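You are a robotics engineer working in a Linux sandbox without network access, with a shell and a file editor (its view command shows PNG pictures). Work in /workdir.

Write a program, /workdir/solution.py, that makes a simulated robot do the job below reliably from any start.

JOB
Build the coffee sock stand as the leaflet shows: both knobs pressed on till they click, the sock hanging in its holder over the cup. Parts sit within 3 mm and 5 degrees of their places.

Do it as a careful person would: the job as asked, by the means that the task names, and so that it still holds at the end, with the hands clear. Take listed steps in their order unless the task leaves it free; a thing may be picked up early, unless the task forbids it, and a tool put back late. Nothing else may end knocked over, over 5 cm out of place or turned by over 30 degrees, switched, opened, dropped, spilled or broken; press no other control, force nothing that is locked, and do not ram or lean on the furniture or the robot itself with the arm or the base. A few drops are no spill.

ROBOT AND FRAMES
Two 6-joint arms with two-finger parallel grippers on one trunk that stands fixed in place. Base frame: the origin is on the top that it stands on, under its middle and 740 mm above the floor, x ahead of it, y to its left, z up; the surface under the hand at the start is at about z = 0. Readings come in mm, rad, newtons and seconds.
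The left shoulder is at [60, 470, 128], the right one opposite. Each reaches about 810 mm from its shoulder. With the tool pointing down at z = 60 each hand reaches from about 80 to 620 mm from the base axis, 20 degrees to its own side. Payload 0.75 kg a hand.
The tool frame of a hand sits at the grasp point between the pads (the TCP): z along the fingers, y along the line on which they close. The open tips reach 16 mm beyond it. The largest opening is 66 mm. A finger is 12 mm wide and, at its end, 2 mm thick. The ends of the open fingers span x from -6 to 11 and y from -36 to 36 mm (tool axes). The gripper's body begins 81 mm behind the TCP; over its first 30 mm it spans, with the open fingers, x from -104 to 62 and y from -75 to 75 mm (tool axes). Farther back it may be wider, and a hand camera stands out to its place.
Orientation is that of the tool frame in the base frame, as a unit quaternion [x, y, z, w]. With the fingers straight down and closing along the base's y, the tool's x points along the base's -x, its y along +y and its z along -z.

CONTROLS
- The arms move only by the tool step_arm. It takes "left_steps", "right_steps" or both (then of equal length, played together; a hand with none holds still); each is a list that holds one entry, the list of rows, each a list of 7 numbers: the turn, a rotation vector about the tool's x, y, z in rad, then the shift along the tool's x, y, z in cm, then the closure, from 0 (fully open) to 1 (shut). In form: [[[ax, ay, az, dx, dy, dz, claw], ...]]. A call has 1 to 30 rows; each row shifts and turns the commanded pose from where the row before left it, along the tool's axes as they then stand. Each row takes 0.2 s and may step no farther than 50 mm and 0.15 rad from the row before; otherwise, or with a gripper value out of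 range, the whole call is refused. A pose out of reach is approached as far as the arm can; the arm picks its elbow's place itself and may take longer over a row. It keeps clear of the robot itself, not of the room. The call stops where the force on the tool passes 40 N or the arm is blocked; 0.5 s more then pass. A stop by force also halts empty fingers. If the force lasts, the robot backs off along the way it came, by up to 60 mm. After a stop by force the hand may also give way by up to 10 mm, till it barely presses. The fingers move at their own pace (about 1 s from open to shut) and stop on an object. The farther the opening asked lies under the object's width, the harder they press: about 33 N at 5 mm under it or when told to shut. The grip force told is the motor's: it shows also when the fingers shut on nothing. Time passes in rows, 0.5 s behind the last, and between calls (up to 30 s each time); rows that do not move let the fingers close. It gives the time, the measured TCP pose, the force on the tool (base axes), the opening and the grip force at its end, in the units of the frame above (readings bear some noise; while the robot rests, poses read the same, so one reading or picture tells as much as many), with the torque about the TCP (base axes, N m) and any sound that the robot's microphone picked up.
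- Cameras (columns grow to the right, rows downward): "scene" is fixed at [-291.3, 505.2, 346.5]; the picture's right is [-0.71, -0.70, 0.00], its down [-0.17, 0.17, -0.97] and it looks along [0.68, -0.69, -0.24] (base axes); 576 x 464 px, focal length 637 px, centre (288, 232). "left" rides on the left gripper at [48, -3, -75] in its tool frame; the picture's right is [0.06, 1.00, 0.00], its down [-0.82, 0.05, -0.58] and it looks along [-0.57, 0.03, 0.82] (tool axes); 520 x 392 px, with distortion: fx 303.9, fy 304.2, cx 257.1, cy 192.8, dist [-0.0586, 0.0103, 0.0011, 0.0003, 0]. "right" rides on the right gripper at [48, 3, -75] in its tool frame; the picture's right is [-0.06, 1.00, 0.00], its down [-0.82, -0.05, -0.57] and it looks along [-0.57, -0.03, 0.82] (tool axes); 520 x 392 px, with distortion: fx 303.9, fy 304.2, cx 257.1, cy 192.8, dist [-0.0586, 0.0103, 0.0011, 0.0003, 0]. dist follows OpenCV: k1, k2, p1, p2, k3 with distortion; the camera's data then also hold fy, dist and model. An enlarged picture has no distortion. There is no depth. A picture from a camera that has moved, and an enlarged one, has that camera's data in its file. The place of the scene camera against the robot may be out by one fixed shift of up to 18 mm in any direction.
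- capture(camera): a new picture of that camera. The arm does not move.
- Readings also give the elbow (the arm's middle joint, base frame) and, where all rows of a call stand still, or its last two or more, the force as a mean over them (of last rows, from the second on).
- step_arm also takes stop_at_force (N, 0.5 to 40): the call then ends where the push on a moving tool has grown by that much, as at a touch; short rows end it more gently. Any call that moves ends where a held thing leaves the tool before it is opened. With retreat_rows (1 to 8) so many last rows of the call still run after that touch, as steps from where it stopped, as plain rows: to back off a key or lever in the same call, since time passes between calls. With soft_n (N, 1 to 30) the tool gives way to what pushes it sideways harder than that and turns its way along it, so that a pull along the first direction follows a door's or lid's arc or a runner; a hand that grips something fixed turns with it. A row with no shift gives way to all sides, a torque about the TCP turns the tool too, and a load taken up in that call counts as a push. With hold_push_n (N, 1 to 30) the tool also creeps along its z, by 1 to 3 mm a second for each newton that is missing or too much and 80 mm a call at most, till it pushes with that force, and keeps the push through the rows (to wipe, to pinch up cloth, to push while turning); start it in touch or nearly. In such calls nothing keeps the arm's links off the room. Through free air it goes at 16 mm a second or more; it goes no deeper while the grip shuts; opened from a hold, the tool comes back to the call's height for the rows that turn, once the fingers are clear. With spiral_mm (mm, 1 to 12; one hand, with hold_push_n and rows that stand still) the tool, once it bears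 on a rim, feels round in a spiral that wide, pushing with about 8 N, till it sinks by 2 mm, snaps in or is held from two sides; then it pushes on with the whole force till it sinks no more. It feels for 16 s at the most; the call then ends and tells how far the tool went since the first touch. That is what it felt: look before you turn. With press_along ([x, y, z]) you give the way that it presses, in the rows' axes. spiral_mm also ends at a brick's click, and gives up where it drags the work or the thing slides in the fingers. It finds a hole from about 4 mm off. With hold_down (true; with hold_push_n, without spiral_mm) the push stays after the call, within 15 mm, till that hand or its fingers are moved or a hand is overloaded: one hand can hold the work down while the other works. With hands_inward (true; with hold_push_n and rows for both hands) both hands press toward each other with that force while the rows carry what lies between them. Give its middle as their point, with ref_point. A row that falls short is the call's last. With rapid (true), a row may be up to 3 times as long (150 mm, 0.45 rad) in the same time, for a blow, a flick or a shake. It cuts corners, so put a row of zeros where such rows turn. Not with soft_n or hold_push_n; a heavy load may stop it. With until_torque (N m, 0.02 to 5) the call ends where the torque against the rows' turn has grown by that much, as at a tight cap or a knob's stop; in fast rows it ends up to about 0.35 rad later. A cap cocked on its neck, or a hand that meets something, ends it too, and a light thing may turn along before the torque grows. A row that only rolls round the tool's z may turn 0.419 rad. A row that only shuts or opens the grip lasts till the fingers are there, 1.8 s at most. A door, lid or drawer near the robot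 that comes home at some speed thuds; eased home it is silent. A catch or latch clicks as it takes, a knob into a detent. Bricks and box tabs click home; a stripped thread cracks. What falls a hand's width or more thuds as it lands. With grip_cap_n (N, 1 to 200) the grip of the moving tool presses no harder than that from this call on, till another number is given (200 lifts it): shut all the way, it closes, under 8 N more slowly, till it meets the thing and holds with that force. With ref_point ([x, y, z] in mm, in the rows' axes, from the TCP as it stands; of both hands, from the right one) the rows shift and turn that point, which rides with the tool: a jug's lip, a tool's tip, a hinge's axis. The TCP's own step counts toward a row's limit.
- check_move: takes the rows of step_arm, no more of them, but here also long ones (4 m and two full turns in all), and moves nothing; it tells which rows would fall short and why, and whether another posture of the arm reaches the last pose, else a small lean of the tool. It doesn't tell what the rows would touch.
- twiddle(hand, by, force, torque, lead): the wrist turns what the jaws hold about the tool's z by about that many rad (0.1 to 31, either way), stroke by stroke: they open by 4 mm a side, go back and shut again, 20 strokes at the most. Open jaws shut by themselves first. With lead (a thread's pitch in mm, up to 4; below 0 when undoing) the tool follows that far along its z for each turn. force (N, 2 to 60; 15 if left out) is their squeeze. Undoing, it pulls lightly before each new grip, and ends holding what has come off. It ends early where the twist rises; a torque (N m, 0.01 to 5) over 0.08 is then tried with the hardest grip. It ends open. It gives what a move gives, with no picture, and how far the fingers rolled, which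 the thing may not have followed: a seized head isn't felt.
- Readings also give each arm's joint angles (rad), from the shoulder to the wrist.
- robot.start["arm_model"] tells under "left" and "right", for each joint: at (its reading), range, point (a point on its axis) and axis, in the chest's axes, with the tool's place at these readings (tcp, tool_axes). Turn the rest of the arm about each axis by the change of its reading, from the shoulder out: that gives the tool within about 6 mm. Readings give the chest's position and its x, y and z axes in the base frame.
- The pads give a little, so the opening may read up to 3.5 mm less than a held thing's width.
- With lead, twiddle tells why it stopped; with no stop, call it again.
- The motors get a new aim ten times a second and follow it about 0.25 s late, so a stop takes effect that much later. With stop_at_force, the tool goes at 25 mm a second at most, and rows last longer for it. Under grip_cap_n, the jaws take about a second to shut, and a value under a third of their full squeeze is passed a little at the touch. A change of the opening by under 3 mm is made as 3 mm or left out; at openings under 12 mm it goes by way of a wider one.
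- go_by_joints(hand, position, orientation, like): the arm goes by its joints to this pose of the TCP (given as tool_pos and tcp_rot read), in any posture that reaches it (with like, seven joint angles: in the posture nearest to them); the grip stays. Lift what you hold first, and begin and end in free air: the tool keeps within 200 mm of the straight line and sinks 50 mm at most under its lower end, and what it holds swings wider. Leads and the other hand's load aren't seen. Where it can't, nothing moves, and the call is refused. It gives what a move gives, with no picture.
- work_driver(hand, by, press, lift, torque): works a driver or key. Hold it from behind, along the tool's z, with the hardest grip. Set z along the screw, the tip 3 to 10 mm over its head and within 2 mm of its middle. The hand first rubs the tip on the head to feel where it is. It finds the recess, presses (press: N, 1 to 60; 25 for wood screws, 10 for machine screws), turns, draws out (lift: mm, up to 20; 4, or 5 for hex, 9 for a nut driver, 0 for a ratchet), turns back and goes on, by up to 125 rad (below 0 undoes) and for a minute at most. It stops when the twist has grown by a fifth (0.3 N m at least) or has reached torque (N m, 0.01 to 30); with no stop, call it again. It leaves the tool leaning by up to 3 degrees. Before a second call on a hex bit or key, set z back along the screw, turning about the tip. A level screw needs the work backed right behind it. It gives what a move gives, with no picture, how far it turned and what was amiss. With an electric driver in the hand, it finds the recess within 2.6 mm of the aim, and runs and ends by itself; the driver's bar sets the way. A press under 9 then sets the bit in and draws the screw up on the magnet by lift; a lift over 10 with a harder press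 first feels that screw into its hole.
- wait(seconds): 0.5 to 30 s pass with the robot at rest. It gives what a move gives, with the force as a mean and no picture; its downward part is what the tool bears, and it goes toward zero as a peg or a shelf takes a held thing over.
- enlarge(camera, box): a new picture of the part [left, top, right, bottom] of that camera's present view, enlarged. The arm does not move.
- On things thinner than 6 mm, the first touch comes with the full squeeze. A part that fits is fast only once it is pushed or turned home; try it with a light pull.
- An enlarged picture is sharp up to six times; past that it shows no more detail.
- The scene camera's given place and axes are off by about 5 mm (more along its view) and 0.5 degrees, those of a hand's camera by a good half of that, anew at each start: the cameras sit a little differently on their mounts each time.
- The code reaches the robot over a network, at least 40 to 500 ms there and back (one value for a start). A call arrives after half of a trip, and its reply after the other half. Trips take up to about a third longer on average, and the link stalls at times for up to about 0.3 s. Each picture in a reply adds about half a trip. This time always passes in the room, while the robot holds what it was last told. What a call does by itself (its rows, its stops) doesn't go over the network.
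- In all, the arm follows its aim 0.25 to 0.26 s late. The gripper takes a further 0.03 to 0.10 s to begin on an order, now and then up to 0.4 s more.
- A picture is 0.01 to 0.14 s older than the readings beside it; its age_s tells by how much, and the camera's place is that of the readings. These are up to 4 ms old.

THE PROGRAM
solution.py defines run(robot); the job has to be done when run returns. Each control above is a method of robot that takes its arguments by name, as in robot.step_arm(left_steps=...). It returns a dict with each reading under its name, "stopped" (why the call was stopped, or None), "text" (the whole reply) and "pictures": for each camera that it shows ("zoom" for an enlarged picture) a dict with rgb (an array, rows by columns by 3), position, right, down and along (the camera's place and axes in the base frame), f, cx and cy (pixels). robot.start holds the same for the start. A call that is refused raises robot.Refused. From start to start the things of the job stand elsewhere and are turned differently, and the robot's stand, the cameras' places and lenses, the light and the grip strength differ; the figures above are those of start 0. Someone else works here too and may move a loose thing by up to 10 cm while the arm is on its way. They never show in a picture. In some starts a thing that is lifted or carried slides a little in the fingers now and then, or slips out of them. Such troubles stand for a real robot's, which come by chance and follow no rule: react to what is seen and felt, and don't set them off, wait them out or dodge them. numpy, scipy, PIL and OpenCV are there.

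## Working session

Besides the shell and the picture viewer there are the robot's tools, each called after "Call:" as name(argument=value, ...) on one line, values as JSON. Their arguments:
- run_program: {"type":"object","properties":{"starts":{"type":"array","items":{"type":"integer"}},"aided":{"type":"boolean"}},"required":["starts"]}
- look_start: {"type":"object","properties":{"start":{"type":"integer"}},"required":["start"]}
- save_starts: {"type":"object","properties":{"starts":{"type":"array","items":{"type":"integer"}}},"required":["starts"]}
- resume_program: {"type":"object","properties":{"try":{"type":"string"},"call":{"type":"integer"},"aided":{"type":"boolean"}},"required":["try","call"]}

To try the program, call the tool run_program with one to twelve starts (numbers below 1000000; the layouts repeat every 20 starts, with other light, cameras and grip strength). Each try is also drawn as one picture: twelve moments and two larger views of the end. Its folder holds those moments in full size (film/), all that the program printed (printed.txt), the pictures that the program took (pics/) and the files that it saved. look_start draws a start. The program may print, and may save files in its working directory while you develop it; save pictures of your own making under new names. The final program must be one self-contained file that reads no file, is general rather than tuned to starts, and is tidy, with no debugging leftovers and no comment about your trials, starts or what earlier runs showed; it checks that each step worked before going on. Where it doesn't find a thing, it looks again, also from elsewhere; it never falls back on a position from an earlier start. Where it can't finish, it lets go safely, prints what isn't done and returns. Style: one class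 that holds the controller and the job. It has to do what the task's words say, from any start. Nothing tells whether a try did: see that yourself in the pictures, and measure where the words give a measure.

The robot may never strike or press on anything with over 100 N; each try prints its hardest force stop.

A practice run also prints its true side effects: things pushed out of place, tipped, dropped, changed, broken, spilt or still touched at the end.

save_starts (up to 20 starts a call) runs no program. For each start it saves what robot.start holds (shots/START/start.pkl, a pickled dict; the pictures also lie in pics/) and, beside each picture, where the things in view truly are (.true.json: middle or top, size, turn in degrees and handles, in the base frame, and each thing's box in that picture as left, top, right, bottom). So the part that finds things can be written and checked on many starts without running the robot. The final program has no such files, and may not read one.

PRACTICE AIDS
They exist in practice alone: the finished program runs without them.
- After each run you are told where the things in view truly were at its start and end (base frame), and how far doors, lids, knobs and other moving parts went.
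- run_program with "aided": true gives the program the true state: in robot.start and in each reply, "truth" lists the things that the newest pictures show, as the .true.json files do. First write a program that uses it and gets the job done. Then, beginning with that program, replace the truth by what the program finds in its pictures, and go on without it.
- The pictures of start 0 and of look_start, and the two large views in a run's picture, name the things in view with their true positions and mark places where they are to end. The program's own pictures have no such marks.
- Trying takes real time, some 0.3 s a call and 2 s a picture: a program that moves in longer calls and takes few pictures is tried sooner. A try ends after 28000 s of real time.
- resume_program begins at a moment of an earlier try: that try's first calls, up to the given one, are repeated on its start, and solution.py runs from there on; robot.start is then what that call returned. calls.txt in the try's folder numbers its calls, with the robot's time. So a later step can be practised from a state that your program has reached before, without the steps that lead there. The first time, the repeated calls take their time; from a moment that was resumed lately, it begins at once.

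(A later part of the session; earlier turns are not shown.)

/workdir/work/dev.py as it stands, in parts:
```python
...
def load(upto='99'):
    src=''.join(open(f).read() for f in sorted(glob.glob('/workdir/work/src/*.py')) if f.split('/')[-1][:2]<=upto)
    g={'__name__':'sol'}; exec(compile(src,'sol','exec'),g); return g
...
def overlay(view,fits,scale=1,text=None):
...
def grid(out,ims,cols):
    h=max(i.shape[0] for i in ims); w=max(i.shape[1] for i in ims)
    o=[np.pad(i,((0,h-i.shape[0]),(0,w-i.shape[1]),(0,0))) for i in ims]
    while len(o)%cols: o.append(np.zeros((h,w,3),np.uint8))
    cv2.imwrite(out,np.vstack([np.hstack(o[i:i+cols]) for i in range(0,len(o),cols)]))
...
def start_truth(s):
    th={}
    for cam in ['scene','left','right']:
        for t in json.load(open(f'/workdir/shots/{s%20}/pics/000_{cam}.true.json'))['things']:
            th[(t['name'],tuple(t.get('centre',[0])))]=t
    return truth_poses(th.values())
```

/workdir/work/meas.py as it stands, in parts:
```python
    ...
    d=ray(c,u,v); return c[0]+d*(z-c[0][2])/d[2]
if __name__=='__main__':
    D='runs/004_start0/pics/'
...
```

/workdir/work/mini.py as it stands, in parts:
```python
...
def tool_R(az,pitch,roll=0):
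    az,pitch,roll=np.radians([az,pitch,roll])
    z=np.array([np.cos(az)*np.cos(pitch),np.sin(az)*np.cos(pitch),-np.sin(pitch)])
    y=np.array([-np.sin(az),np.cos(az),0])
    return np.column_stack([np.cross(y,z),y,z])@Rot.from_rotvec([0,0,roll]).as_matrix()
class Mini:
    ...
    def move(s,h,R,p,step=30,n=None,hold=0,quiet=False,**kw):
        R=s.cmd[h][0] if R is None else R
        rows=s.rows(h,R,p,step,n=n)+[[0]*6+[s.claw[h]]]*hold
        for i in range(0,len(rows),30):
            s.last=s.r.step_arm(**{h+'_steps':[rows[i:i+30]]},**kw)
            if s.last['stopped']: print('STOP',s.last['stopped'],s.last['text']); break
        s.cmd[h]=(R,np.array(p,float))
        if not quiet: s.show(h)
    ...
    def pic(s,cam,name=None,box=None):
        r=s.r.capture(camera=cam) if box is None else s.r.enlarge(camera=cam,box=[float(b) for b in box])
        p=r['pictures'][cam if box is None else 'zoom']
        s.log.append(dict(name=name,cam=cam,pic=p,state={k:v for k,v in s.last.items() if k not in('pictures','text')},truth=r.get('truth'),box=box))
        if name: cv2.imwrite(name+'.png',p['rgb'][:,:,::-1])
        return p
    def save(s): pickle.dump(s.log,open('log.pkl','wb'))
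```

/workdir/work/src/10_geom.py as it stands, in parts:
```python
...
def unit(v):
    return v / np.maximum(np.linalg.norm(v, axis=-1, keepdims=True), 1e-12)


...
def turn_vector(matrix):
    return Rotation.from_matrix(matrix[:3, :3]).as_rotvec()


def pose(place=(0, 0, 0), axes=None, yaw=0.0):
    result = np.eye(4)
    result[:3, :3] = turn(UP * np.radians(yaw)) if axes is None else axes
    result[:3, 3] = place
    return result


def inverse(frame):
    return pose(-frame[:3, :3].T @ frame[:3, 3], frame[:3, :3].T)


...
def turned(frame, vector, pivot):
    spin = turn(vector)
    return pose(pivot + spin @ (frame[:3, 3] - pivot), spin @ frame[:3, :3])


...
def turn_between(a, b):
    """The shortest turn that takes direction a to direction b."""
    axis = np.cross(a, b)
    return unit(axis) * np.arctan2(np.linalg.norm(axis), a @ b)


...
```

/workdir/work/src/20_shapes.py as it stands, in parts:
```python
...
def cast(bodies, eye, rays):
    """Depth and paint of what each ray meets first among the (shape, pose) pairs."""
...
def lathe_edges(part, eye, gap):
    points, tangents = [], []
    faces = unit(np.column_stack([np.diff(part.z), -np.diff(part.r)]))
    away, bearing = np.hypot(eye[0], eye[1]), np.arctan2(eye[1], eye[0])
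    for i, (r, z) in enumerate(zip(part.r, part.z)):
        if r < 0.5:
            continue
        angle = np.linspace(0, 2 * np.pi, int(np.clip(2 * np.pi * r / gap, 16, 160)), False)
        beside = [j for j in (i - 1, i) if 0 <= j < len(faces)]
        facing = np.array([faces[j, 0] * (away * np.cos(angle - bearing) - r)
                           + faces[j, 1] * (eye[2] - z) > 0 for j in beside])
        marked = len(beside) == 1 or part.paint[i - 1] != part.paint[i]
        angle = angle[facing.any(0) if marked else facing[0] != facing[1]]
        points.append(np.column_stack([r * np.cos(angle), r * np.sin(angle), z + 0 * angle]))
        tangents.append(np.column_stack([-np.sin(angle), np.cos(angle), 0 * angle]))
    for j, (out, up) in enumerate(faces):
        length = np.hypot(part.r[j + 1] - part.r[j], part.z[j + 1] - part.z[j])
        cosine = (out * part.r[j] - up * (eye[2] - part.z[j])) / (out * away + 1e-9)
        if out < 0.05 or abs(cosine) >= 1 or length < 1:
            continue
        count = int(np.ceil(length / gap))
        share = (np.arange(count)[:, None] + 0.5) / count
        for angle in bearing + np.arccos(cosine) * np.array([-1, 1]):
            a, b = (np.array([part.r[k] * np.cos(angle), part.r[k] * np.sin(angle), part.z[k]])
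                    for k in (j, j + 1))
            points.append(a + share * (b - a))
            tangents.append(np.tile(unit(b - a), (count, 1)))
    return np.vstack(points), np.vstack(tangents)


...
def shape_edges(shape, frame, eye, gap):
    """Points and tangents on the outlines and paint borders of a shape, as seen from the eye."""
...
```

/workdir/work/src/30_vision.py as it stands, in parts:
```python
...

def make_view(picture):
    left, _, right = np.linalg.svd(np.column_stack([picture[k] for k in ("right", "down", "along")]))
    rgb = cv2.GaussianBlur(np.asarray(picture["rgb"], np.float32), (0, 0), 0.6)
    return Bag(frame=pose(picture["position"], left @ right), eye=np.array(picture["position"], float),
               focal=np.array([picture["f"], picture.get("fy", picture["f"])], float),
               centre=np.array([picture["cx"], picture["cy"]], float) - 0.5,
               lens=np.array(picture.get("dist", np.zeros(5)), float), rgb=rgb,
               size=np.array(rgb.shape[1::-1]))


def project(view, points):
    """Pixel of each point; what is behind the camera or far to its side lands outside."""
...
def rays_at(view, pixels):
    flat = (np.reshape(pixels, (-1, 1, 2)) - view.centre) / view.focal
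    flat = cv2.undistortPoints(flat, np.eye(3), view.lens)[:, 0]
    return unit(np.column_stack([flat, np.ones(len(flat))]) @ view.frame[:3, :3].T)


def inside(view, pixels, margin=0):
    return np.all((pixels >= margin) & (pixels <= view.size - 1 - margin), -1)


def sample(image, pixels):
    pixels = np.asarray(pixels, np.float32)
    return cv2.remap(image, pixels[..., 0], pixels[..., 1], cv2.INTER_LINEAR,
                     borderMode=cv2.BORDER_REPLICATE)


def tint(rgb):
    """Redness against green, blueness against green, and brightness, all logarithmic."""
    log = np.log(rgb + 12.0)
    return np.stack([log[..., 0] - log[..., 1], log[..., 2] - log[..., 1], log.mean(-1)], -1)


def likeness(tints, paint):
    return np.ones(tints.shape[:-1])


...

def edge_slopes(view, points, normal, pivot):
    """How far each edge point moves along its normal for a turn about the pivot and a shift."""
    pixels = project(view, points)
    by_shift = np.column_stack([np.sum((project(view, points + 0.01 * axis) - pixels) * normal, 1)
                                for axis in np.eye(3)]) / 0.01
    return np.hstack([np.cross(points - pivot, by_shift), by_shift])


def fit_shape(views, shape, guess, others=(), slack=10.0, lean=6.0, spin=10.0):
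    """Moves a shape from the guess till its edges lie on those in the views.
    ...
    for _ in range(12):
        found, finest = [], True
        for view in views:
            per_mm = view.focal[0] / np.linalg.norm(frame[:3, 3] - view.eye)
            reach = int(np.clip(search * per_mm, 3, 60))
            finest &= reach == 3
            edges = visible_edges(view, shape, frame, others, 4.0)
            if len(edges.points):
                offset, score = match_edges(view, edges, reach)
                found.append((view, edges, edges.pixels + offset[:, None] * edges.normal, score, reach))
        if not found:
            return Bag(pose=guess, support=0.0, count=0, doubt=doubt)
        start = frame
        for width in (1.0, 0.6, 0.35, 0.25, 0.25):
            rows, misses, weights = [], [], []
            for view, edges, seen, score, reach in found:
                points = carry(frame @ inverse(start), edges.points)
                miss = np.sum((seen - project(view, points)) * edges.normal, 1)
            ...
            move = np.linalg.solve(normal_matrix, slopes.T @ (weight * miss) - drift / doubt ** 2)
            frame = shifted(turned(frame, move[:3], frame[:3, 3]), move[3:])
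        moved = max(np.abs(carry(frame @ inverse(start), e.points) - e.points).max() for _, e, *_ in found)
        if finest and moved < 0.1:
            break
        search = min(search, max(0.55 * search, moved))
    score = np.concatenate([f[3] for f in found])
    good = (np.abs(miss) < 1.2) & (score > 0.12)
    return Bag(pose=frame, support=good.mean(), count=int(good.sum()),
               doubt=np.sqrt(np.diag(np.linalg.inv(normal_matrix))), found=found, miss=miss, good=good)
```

```bash
cd /workdir/work; python3 - <<'E'
import re
p='src/20_shapes.py'; s=open(p).read()
s=s.replace("""        marked = len(beside) == 1 or part.paint[i - 1] != part.paint[i]
        angle = angle[facing.any(0) if marked else facing[0] != facing[1]]
""","""        if len(beside) == 2:
            painted = part.paint[i - 1] != part.paint[i]
            angle = angle[facing.any(0) if painted else facing[0] != facing[1]]
""")
open(p,'w').write(s)
p='src/30_vision.py'; s=open(p).read()
a=s.index('def likeness'); b=s.index('def edge_slopes')
s=s[:a]+'''def unlikeness(tints, paint):
    """How many spreads each tint lies from a paint; brightness counts only outside its range."""
    red, blue, dim, bright, red_spread, blue_spread = np.moveaxis(TINTS[paint], -1, 0)
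    light = (tints[..., 2] - np.clip(tints[..., 2], dim, bright)) / 0.15
    return np.sqrt(((tints[..., 0] - red) / red_spread) ** 2
                   + ((tints[..., 1] - blue) / blue_spread) ** 2 + light ** 2)


def likeness(tints, paint):
    return 1 / (1 + (unlikeness(tints, paint) / 2) ** 4)


def visible_edges(view, shape, frame, others, spacing, margin=4):
    """The edge points of a shape that this view shows, with the paints on their two sides."""
    distance = np.linalg.norm(frame[:3, 3] - view.eye)
    points, tangents = shape_edges(shape, frame, view.eye, max(spacing * distance / view.focal[0], 0.7))
    pixels = project(view, points)
    keep = inside(view, pixels, margin)
    points, tangents, pixels = points[keep], tangents[keep], pixels[keep]
    reach = np.linalg.norm(points - view.eye, axis=1)
    across = unit(np.cross(tangents, points - view.eye))
    step = across * np.clip(1.2 * reach / view.focal[0], 0.45, 0.9)[:, None]
    sides = np.vstack([points - step, points + step])
    depth, paint = cast([(shape, frame), *others], view.eye, unit(sides - view.eye))
    depth, paint = depth.reshape(2, -1) - reach, paint.reshape(2, -1)
    along = unit(project(view, points + 0.1 * tangents) - pixels)
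    normal = along[:, ::-1] * [1, -1]
    normal *= np.sign(np.sum(normal * (project(view, points + step) - pixels), 1))[:, None]
    keep = (depth.max(0) > -3) & (np.abs(depth.min(0) + 5) < 10) & (paint[0] != paint[1])
    return Bag(points=points[keep], pixels=pixels[keep], normal=normal[keep], paint=paint[:, keep],
               index=np.flatnonzero(keep))


def match_edges(view, edges, reach):
    """For each edge point: how far along its normal the picture shows that edge, how well,
    and whether the black robot hides the place."""
    offsets = np.arange(-reach - 3, reach + 4, dtype=float)
    line = edges.pixels[:, None] + offsets[None, :, None] * edges.normal[:, None]
    sideways = edges.normal[:, None, ::-1] * [1, -1]
    colour = sum(sample(view.rgb, line + s * sideways) for s in (-1.2, 0, 1.2)) / 3
    tints = tint(colour)
    sides = (tints[:, :-6] + tints[:, 1:-5]) / 2, (tints[:, 5:-1] + tints[:, 6:]) / 2
    fitting, leaning, black = 1.0, 0.0, [likeness(side, BLACK) for side in sides]
    for paint, own, other, dark in zip(edges.paint, sides, sides[::-1], black):
        known = (paint != NONE)[:, None]
        off = unlikeness(own, paint[:, None])
        fitting = fitting * np.where(known, 1 / (1 + (off / 3) ** 4), 1 - 0.5 * dark)
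        leaning = leaning + known * (unlikeness(other, paint[:, None]) - off)
    fitting = fitting * np.clip(0.3 + 0.7 * leaning, 0, 1)
    change = (tints[:, 2:] - tints[:, :-2]) * [1, 1, 0.5]
    slope = np.linalg.norm(change, axis=-1)
    mid, low, high = slope[:, 2:-2], slope[:, 1:-3], slope[:, 3:-1]
    score = fitting * mid / (mid + 0.15) * (mid >= low) * (mid >= high) * inside(view, line[:, 3:-3], 2)
    best = (score * np.exp(-0.5 * (offsets[3:-3] / reach) ** 2)).argmax(1)
    rows = np.arange(len(best))
    near = colour[rows[:, None], best[:, None] + np.arange(7)]
    level = near[:, 1:-1].mean(1) + 12
    way = (near[:, 5] - near[:, 1]) / level
    way = (way - 0.7 * way.mean(1, keepdims=True)) / level
    steep = np.einsum("nsc,nc->ns", near[:, 2:] - near[:, :-2], way)
    peak = 1 + steep[:, 1:4].argmax(1)
    low, mid, high = (steep[rows, peak + k] for k in (-1, 0, 1))
    fine = peak - 2 + np.clip(0.5 * (high - low) / np.maximum(2 * mid - low - high, 1e-9), -0.5, 0.5)
    hidden = np.minimum(black[0][:, reach], black[1][:, reach]) > 0.5
    return offsets[3 + best] + fine, score[rows, best], hidden


def slide_shape(view, shape, frame, others, reach):
    """Slides a shape's outline over the picture, up to reach mm, to where its paints fit best."""
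    per_mm = view.focal[0] / np.linalg.norm(frame[:3, 3] - view.eye)
    edges = visible_edges(view, shape, frame, others, 6.0, -reach * per_mm / 2)
    if len(edges.points) < 8:
        return 0.0, frame
    stride = max(1.5, reach * per_mm / 20)
    steps = stride * np.arange(-int(reach * per_mm / stride), int(reach * per_mm / stride) + 1)
    shifts = np.stack(np.meshgrid(steps, steps), -1).reshape(-1, 2)
    total = np.zeros(len(shifts))
    gap = max(2.0, stride) * edges.normal
    for paint in np.setdiff1d(edges.paint, [NONE]):
        if paint not in view.maps:
            view.maps[paint] = cv2.GaussianBlur(likeness(tint(view.rgb), paint).astype(np.float32), (0, 0), 1)
        for side, sign in ((0, -1), (1, 1)):
            mine = edges.paint[side] == paint
            if mine.any():
                own, other = (sample(view.maps[paint], (edges.pixels + s * gap)[mine, None] + shifts)
                              for s in (sign, -sign))
                total += np.maximum(own - other, -0.2).sum(0)
    best = total.argmax()
    middle = edges.pixels.mean(0)
    rays = rays_at(view, [middle, middle + shifts[best]])
    return total[best] / np.sum(edges.paint != NONE), turned(frame, turn_between(*rays), view.eye)


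'''+s[b:]
s=s.replace("size=np.array(rgb.shape[1::-1]))","size=np.array(rgb.shape[1::-1]), maps={})")
s=s.replace("""offset, score = match_edges(view, edges, reach)
""","""offset, score, hidden = match_edges(view, edges, reach)
                edges.hidden = hidden
""")
s=s.replace("support=good.mean(),","support=good.sum() / max(1, np.sum(good | ~np.concatenate([f[1].hidden for f in found]))),")
s=s.replace('''def make_view''','''# Each paint's redness, blueness, range of brightness, and the spreads of the first two.
TINTS = np.zeros((15, 6))
TINTS[:] = (0.0, 0.0, 0.0, 6.0, 1.0, 1.0)
TINTS[ORANGE] = (0.68, -0.88, 3.7, 4.9, 0.10, 0.26)
TINTS[BLUE] = (-0.30, 0.40, 3.6, 5.0, 0.17, 0.16)
TINTS[YELLOW] = (0.31, -1.22, 3.9, 5.3, 0.10, 0.22)
TINTS[BROWN] = (0.68, -0.74, 3.5, 4.6, 0.10, 0.20)
TINTS[SIDE] = (0.82, -0.62, 3.5, 4.7, 0.16, 0.20)
TINTS[DARK] = (0.45, -0.30, 2.4, 3.3, 0.35, 0.28)
TINTS[RED] = (0.94, -0.52, 3.7, 4.9, 0.13, 0.17)
TINTS[CLOTH] = (0.15, -0.21, 4.5, 5.5, 0.07, 0.08)
TINTS[ENAMEL] = (-0.15, 0.36, 3.7, 5.0, 0.13, 0.15)
TINTS[LINING] = (0.16, -0.15, 2.4, 5.3, 0.10, 0.10)
TINTS[STEEL] = (0.11, -0.12, 3.3, 4.9, 0.10, 0.10)
TINTS[BOARD] = (0.05, -0.17, 4.1, 5.2, 0.07, 0.07)
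TINTS[BLACK] = (0.14, -0.11, 2.8, 4.15, 0.08, 0.07)
TINTS[TAN] = (0.45, -0.58, 3.8, 4.8, 0.10, 0.14)


def make_view''',1)
open(p,'w').write(s)
E
cat > t1.py <<'E'
from dev import *
ims=[]; out=[]
for s in (4,8,10,19):
    L=pickle.load(open(f'/workdir/runs/006_start{s}/log.pkl','rb')); T=start_truth(s)
    for e in L:
        if e['box'] is None: continue
        v=make_view(e['pic']); n=e['name']
        todo={'b':[(BASE,T['base'])],'s':[(SOCK,T['sock'])],'h':[(HOLDER,T['holder'])],'p':[(POST,p) for p in T['posts']],'c':[(CUP,T['cup'])],'k':[(KNOB,k) for k in T['knobs'][:1]]}[n[0]]
        fs=[]
        for sh,g in todo:
            t=time.time(); s2=POST+SOCKET if sh is POST else SOCK+CAN if sh is SOCK and s!=10 else sh
            sc,g2=slide_shape(v,s2,g,[],25)
            f=fit_shape([v],s2,g2,slack=5); f=fit_shape([v],s2,f.pose,slack=5); fs.append(f)
            out.append((s,n,e,g,f.pose,f.support))
            if s==int(sys.argv[1]): print(n,'%.2f'%sc,f.pose[:3,3]-g[:3,3],np.degrees(turn_vector(f.pose@inverse(g))),'%.2f'%f.support,f.count,'%.2fs'%(time.time()-t))
        if s==int(sys.argv[1]): ims.append(overlay(v,fs,text=n))
grid('/workdir/work/g.png',ims,4)
pickle.dump(out,open('fits.pkl','wb'))
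E
python3 t1.py 4
```

```text
b1z0 0.35 [ 2.26 11.88  1.47] [ 2.28  0.65 -3.23] 0.87 419 0.12s
b2z0 0.33 [ 8.67 18.22  5.23] [ 2.39  0.23 -3.57] 0.87 375 0.10s
b3z0 0.35 [-0.51  8.03 -2.42] [ 2.12  0.5  -3.26] 0.87 386 0.21s
s1z0 0.24 [2.69 0.98 8.55] [ 1.84  0.23 -2.93] 0.60 195 0.09s
s2z0 0.26 [11.03 -0.66 10.72] [ 1.6  -0.22 -3.45] 0.64 202 0.10s
s3z0 0.18 [-4.32  0.99  3.75] [ 2.81  0.72 -2.02] 0.58 184 0.16s
h1z0 0.46 [-0.29  5.55 -3.66] [ 2.66 -2.06 -3.5 ] 0.83 296 0.11s
h2z0 0.44 [ 7.54 10.02  3.07] [ 3.2  -0.22 -3.47] 0.75 287 0.09s
p1z0 0.47 [ -8.33 -14.48   2.01] [-1.7  -0.14 -1.98] 0.80 257 0.09s
p1z0 0.44 [-13.18 -13.68   4.86] [-1.87 -0.4  -9.44] 0.84 258 0.17s
p2z0 0.53 [-12.83  -9.09  -7.79] [ -0.6    1.99 -10.4 ] 0.84 237 0.19s
p2z0 0.43 [-17.66  -8.66  -5.6 ] [-0.46  1.28 -1.47] 0.85 240 0.17s
p3z0 0.34 [ 6.45 -6.81  6.45] [-0.89 -2.34  0.82] 0.87 259 0.21s
p3z0 0.36 [ 3.93 -7.29  7.83] [-0.45 -2.31  0.36] 0.84 218 0.16s
c1z0 0.54 [-10.04 -10.72  -0.63] [-1.55  1.01 -0.68] 0.57 265 0.10s
c2z0 0.53 [-2.21 -8.87  3.1 ] [-2.12 -0.98 -2.  ] 0.65 302 0.10s
k1z0 0.72 [-10.81  -4.34   6.2 ] [4.6  3.08 6.97] 0.44 83 0.15s
b4z0 0.43 [-19.51 -15.19   5.13] [-2.31  1.31 -3.96] 0.79 368 0.11s
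```

View /workdir/work/g.png

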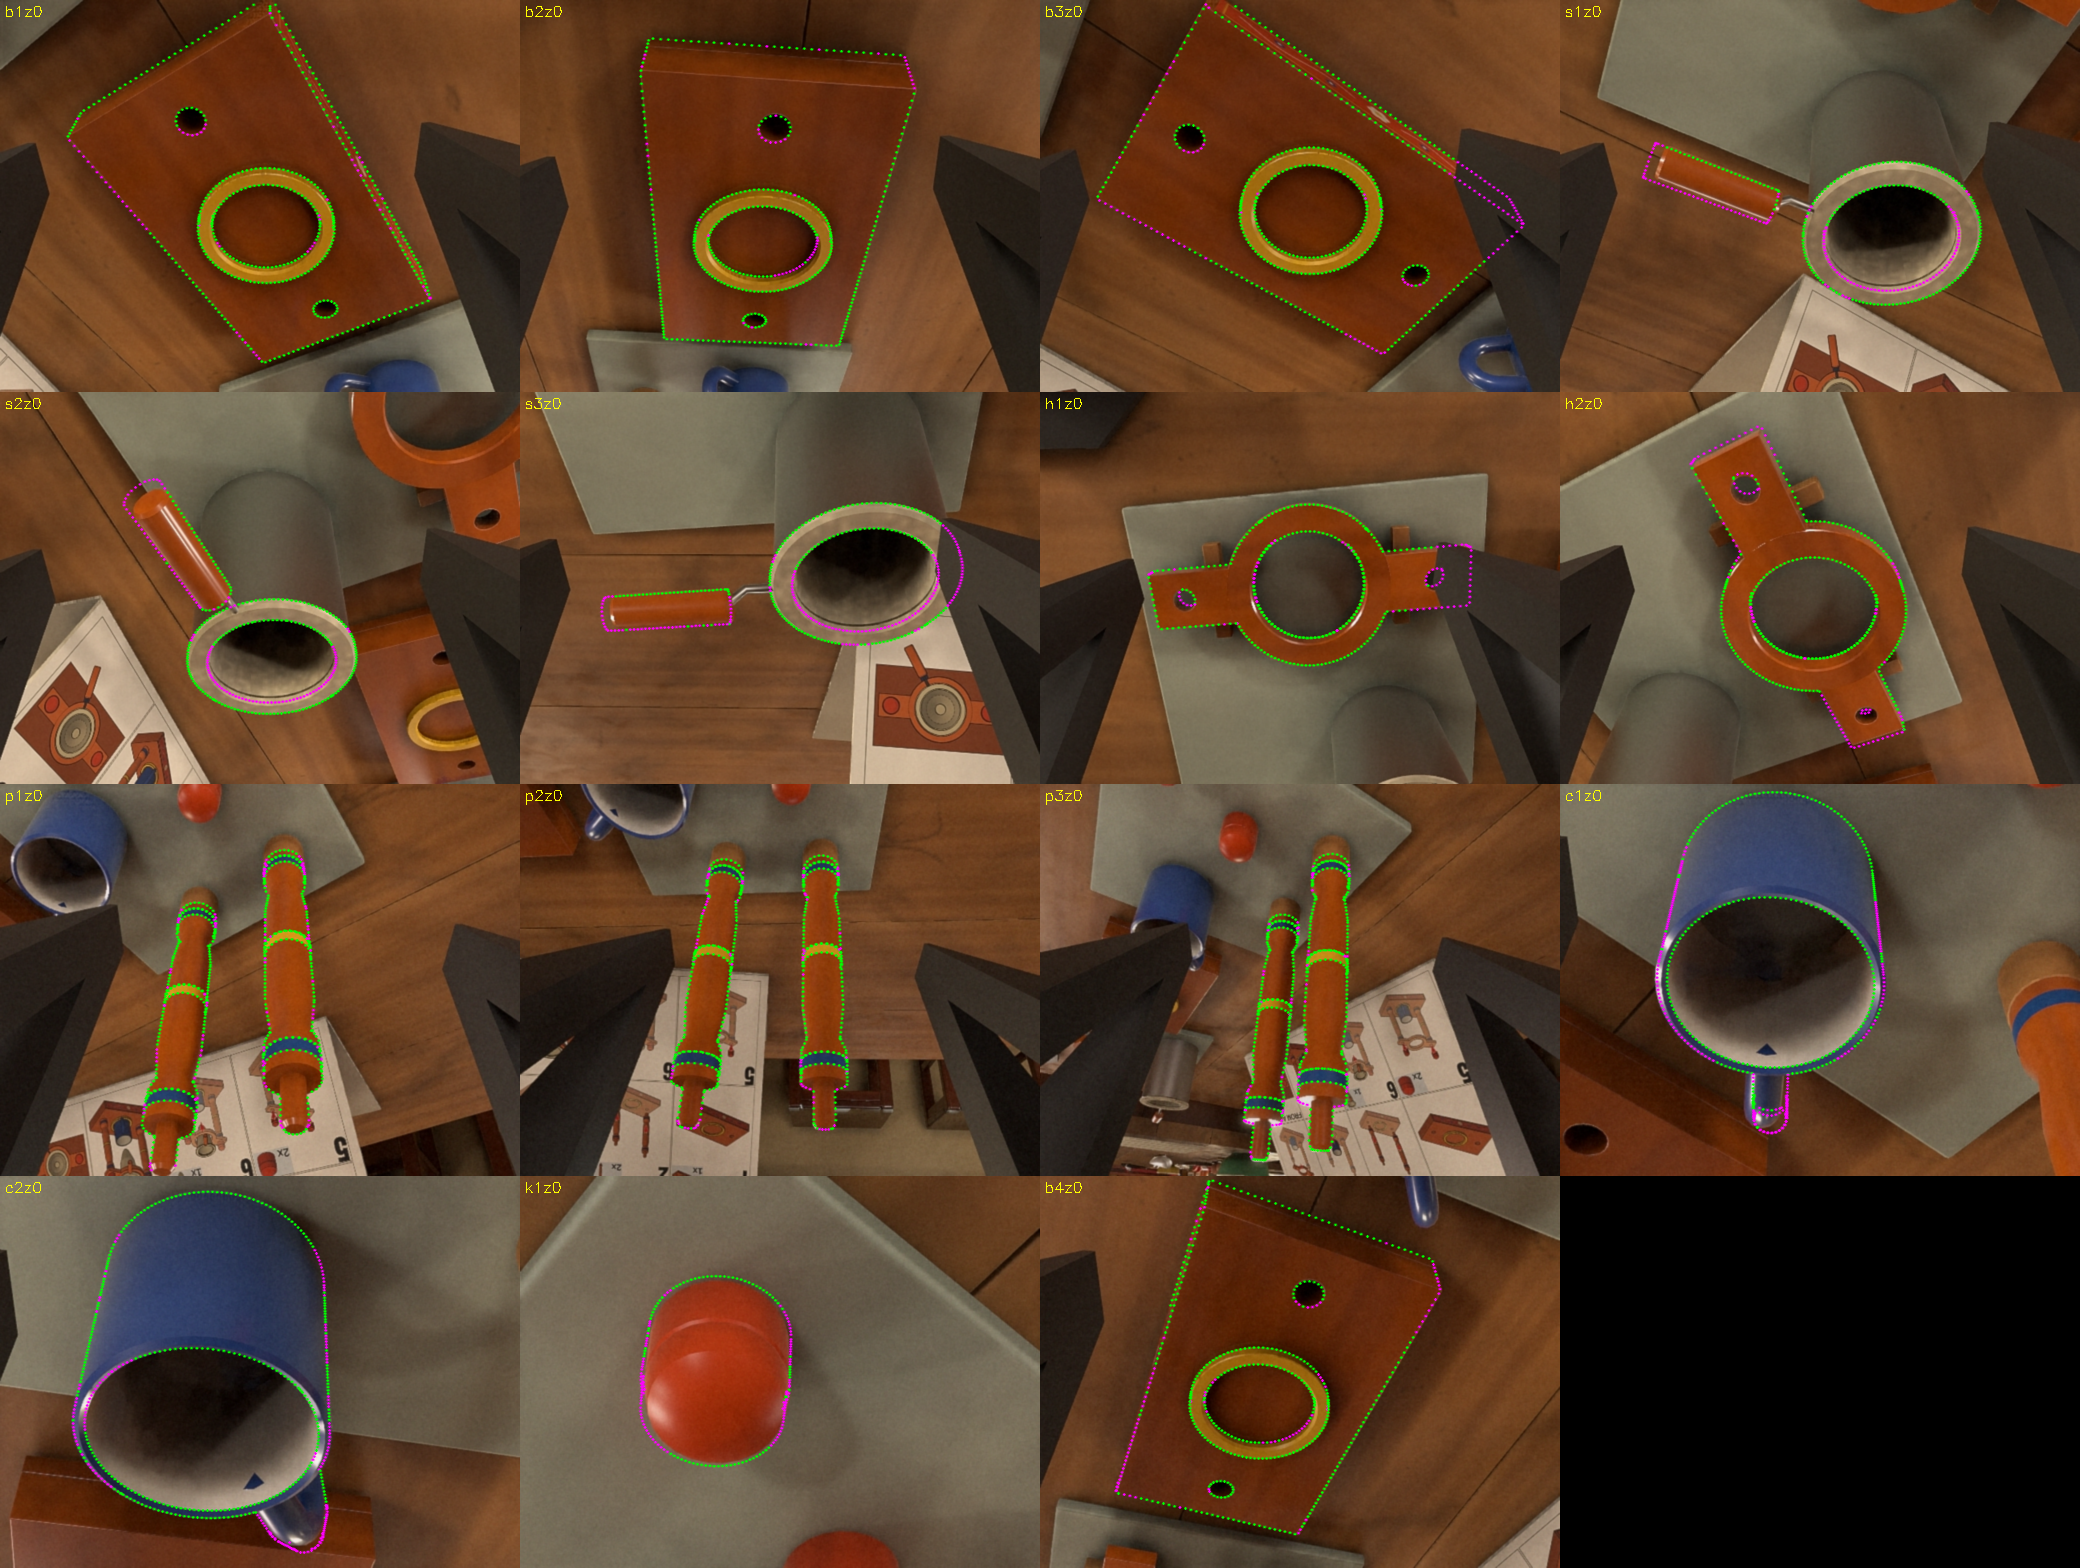

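```bash
cd /workdir/work; cat > calib.py <<'E'
from dev import *
import inspect
from scipy.spatial import cKDTree
def calib(maker,data,free,extra=lambda d:[],iters=4,fixed={},prior=1.0):
    par={k:v.default for k,v in inspect.signature(maker).parameters.items()}; par.update(fixed)
    poses=[d[1] for d in data]
    for it in range(iters):
        H=np.eye(len(free))/prior**2; g=np.zeros(len(free)); sup=[];res=[]
        for i,d in enumerate(data):
            v=d[0]; sh=maker(**par)+extra(d)
            f=fit_shape([v],sh,poses[i],slack=1.5,lean=2,spin=2); poses[i]=f.pose; sup.append(f.support)
            if f.support<0.3: continue
            e=visible_edges(v,sh,f.pose,[],3.0); off,sc,hid=match_edges(v,e,5)
            w=sc/(1+(off/1.5)**2)**2; res.append(np.median(np.abs(off[sc>.15])))
            J=edge_slopes(v,e.points,e.normal,f.pose[:3,3]); K=[]
            gap=max(3.0*np.linalg.norm(f.pose[:3,3]-v.eye)/v.focal[0],.7)
            P0,_=shape_edges(maker(**par),f.pose,v.eye,gap); dd,i0=cKDTree(P0).query(e.points)
            for k in free:
                p2=dict(par); p2[k]+=0.004
                P,Tn=shape_edges(maker(**p2),f.pose,v.eye,gap); d2,idx=cKDTree(P).query(e.points)
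                x=np.sum((project(v,P[idx])-e.pixels)*e.normal,1)/0.004
                x[(d2>0.1)|(dd>1e-6)]=0
                K.append(x)
            K=np.array(K).T; A=J.T@(J*w[:,None])+np.diag([100,100,100,.01,.01,.01]); B=J.T@(K*w[:,None])
            H+=K.T@(K*w[:,None])-B.T@np.linalg.solve(A,B); g+=K.T@(w*off)-B.T@np.linalg.solve(A,J.T@(w*off))
        dx=np.linalg.solve(H,g); sd=np.sqrt(np.diag(np.linalg.inv(H)))
        for k,x in zip(free,dx): par[k]+=float(x)
        print('sup %.3f res %.3f'%(np.mean(sup),np.mean(res)),' '.join('%s=%.2f'%(k,par[k]) for k in free) if it==iters-1 or it==0 else '')
    print('   sd',dict(zip(free,np.round(sd,2).tolist())))
    return par,poses
if __name__=='__main__':
    F=pickle.load(open('fits.pkl','rb'))
    D=lambda c:[(make_view(e['pic']),p,s) for s,n,e,g,p,sup in F if n[0]==c]
    calib(make_base,D('b'),['ro','ri','ch','h','rh','span','co'])
    calib(make_holder,D('h'),['ri','w','rh','span','ro'])
    calib(make_post,D('p'),['a','b','c','d','e','f','rc','rb','rn','rp','n0','n1','n2'],lambda d:SOCKET)
    calib(make_sock,D('s'),['ri','zt','c','r0','r1','r2','h0','h1','hz','hr'],lambda d:CAN if d[2]!=10 else [])
    calib(make_cup,D('c'),['ri','rb','zb','zi','ct'])
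    calib(make_knob,D('k'),['r2','z2','r3','z3'])
E
time python3 calib.py
```

```text
sup 0.822 res 0.511 ro=38.27 ri=30.58 ch=1.37 h=36.08 rh=7.25 span=75.34 co=0.59
sup 0.857 res 0.434 
sup 0.863 res 0.430 
sup 0.868 res 0.426 ro=38.41 ri=30.70 ch=1.16 h=36.21 rh=7.11 span=75.50 co=0.71
   sd {'ro': 0.02, 'ri': 0.03, 'ch': 0.47, 'h': 0.46, 'rh': 0.03, 'span': 0.05, 'co': 0.47}
sup 0.778 res 0.431 ri=34.31 w=16.75 rh=6.83 span=75.15 ro=48.46
sup 0.828 res 0.403 
sup 0.843 res 0.378 
sup 0.845 res 0.369 ri=34.68 w=16.43 rh=7.10 span=75.37 ro=48.81
   sd {'ri': 0.04, 'w': 0.05, 'rh': 0.06, 'span': 0.1, 'ro': 0.05}
sup 0.833 res 0.307 a=6.63 b=13.62 c=83.67 d=90.81 e=161.13 f=168.29 rc=13.18 rb=12.61 rn=9.86 rp=5.81 n0=19.14 n1=28.07 n2=50.93
sup 0.855 res 0.251 
sup 0.856 res 0.256 
sup 0.858 res 0.257 a=6.57 b=13.57 c=83.65 d=90.83 e=161.27 f=168.44 rc=13.18 rb=12.55 rn=9.81 rp=5.73 n0=18.61 n1=28.15 n2=51.67
   sd {'a': 0.12, 'b': 0.13, 'c': 0.14, 'd': 0.15, 'e': 0.11, 'f': 0.1, 'rc': 0.03, 'rb': 0.03, 'rn': 0.05, 'rp': 0.04, 'n0': 0.23, 'n1': 0.22, 'n2': 0.46}
sup 0.560 res 0.458 ri=28.57 zt=5.30 c=1.27 r0=30.25 r1=26.61 r2=14.25 h0=54.72 h1=104.74 hz=12.04 hr=6.61
sup 0.631 res 0.277 
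sup 0.669 res 0.196 
sup 0.686 res 0.198 ri=28.00 zt=5.28 c=1.67 r0=28.98 r1=25.86 r2=13.59 h0=54.29 h1=104.05 hz=12.30 hr=6.24
   sd {'ri': 0.05, 'zt': 0.44, 'c': 0.22, 'r0': 0.59, 'r1': 0.16, 'r2': 0.27, 'h0': 0.1, 'h1': 0.29, 'hz': 0.26, 'hr': 0.03}
sup 0.731 res 0.433 ri=26.28 rb=27.00 zb=2.35 zi=57.16 ct=0.82
sup 0.828 res 0.279 
sup 0.853 res 0.231 
sup 0.854 res 0.207 ri=26.07 rb=26.76 zb=3.21 zi=57.46 ct=0.71
   sd {'ri': 0.03, 'rb': 0.19, 'zb': 0.14, 'zi': 0.07, 'ct': 0.09}
sup 0.591 res 1.739 r2=12.21 z2=21.63 r3=7.00 z3=26.00
sup 0.607 res 0.332 
sup 0.596 res 0.252 
sup 0.595 res 0.249 r2=12.22 z2=22.03 r3=7.00 z3=26.00
   sd {'r2': 0.07, 'z2': 0.23, 'r3': 1.0, 'z3': 1.0}
real	0m10.405s
user	0m10.509s
sys	0m0.087s
```

```bash
cd /workdir; cat work/mini.py > solution.py; cat >> solution.py <<'E'
def run(robot):
    m=Mini(robot)
    b=[np.array(t['centre']) for t in robot.start['truth'] if t['name']=='sock stand base'][0]
    rng=np.random.default_rng(1)
    for h in ('left','right'): m.move(h,None,m.cmd[h][1]+[-30,(30 if h=='left' else -30),40],quiet=True)
    home={'left':(tool_R(-30,90),[220,380,310]),'right':(tool_R(30,90),[220,-380,310])}
    for h in home: m.move(h,*home[h],quiet=True)
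    for h,sg in (('right',-1),('left',1)):
        n=0; S=np.array([60,470*sg,128.])
        while n<22:
            rad=np.degrees(np.arctan2(*(b-S)[1::-1]))
            az=rad+rng.uniform(-55,55); el=rng.uniform(30,70); dist=rng.uniform(200,380); pitch=el+rng.uniform(10,35)
            R=tool_R(az,pitch,rng.uniform(-25,25)); a,e=np.radians([az,el])
            cam=b-dist*np.array([np.cos(a)*np.cos(e),np.sin(a)*np.cos(e),-np.sin(e)])
            p=cam-R@[48,0,-75]; w=p-200*R[:,2]
            if np.linalg.norm(w-S)>590 or p[2]<(170 if h=='right' else 170) or p[0]<130 or w[0]<100 or p[0]>400: continue
            if h=='left' and p[2]<270 and max(p[0],cam[0],w[0])>250: continue
            if h=='right' and p[1]>0: continue
            m.move(h,R,p,hold=1,quiet=True)
            P=m.pic(h)
            n+=1
        m.move(h,*home[h],quiet=True)
    m.save()
E
```

```text
(no output)
```

Call:
run_program(starts=[4,7,16], aided=true)

```text
start 4: the program ran to its end; ended at 122 s after 94 calls; force stops 0; side effects: none; picture: runs/007_start4/film.png
truly, at the start (base frame, mm): sock stand base middle [270.0, -47.0, 18.0], turned -89.0 degrees; turned post middle [350.0, 245.0, 121.0], turned -90.0 degrees; turned post middle [350.0, 170.0, 121.0], turned -90.0 degrees; sock holder middle [242.0, -306.0, 26.0], turned -85.0 degrees; coffee sock middle [355.0, -285.0, 71.0], turned -85.0 degrees; little enamel cup middle [273.0, 126.0, 39.0], turned -54.0 degrees; post knob middle [225.0, 255.0, 24.0], turned -90.0 degrees; post knob middle [283.0, 225.0, 24.0], turned 134.0 degrees; post board middle [290.0, 190.0, 15.0], turned -90.0 degrees; sock board middle [297.0, -301.0, 55.0], turned -85.0 degrees; sock stand leaflet middle [596.0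, -35.0, 133.0], turned -97.0 degrees
truly, at the end (base frame, mm): sock stand base middle [270.0, -47.0, 18.0], turned -89.0 degrees; turned post middle [350.0, 245.0, 121.0], turned -90.0 degrees; turned post middle [350.0, 170.0, 121.0], turned -90.0 degrees; sock holder middle [242.0, -306.0, 26.0], turned -85.0 degrees; coffee sock middle [355.0, -285.0, 71.0], turned -85.0 degrees; little enamel cup middle [273.0, 126.0, 39.0], turned -54.0 degrees; post knob middle [225.0, 255.0, 24.0], turned -90.0 degrees; post knob middle [283.0, 225.0, 24.0], turned 134.0 degrees; sock board middle [297.0, -301.0, 55.0], turned -85.0 degrees; post board middle [290.0, 190.0, 15.0], turned -90.0 degrees

start 7: the program ran to its end; ended at 117 s after 94 calls; force stops 0; side effects: none; picture: runs/007_start7/film.png
truly, at the start (base frame, mm): sock stand base middle [351.0, -73.0, 18.0], turned 21.0 degrees; turned post middle [400.0, 245.0, 121.0], turned -90.0 degrees; turned post middle [400.0, 170.0, 121.0], turned -90.0 degrees; sock holder middle [295.0, -300.0, 26.0], turned -90.0 degrees; coffee sock middle [410.0, -289.0, 71.0], turned -90.0 degrees; little enamel cup middle [272.0, 138.0, 39.0], turned -108.0 degrees; post knob middle [275.0, 255.0, 24.0], turned -90.0 degrees; post knob middle [357.0, 203.0, 24.0], turned -75.0 degrees; post board middle [340.0, 190.0, 15.0], turned -90.0 degrees; sock board middle [350.0, -300.0, 55.0], turned -90.0 degrees; sock stand leaflet middle [648.0, -99.0, 133.0], turned -74.0 degrees
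truly, at the end (base frame, mm): sock stand base middle [351.0, -73.0, 18.0], turned 21.0 degrees; turned post middle [400.0, 245.0, 121.0], turned -90.0 degrees; turned post middle [400.0, 170.0, 121.0], turned -90.0 degrees; sock holder middle [295.0, -300.0, 26.0], turned -90.0 degrees; coffee sock middle [410.0, -289.0, 71.0], turned -90.0 degrees; little enamel cup middle [272.0, 138.0, 39.0], turned -108.0 degrees; post knob middle [275.0, 255.0, 24.0], turned -90.0 degrees; post knob middle [357.0, 203.0, 24.0], turned -75.0 degrees; sock board middle [350.0, -300.0, 55.0], turned -90.0 degrees; post board middle [340.0, 190.0, 15.0], turned -90.0 degrees

start 16: the program ran to its end; ended at 121 s after 94 calls; force stops 0; side effects: none; picture: runs/007_start16/film.png
truly, at the start (base frame, mm): sock stand base middle [290.0, -53.0, 18.0], turned 51.0 degrees; turned post middle [400.0, 245.0, 121.0], turned -90.0 degrees; turned post middle [400.0, 170.0, 121.0], turned -90.0 degrees; sock holder middle [295.0, -300.0, 26.0], turned -90.0 degrees; coffee sock middle [410.0, -288.0, 71.0], turned -90.0 degrees; little enamel cup middle [295.0, 146.0, 39.0], turned -90.0 degrees; post knob middle [275.0, 255.0, 24.0], turned -90.0 degrees; post knob middle [355.0, 177.0, 24.0], turned 121.0 degrees; post board middle [340.0, 190.0, 15.0], turned -90.0 degrees; sock board middle [350.0, -300.0, 55.0], turned -90.0 degrees; sock stand leaflet middle [630.0, 13.0, 133.0], turned -90.0 degrees
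truly, at the end (base frame, mm): sock stand base middle [290.0, -53.0, 18.0], turned 51.0 degrees; turned post middle [400.0, 245.0, 121.0], turned -90.0 degrees; turned post middle [400.0, 170.0, 121.0], turned -90.0 degrees; sock holder middle [295.0, -300.0, 26.0], turned -90.0 degrees; coffee sock middle [410.0, -288.0, 71.0], turned -90.0 degrees; little enamel cup middle [295.0, 146.0, 39.0], turned -90.0 degrees; post knob middle [275.0, 255.0, 24.0], turned -90.0 degrees; post knob middle [355.0, 177.0, 24.0], turned 121.0 degrees; sock board middle [350.0, -300.0, 55.0], turned -90.0 degrees; post board middle [340.0, 190.0, 15.0], turned -90.0 degrees
```

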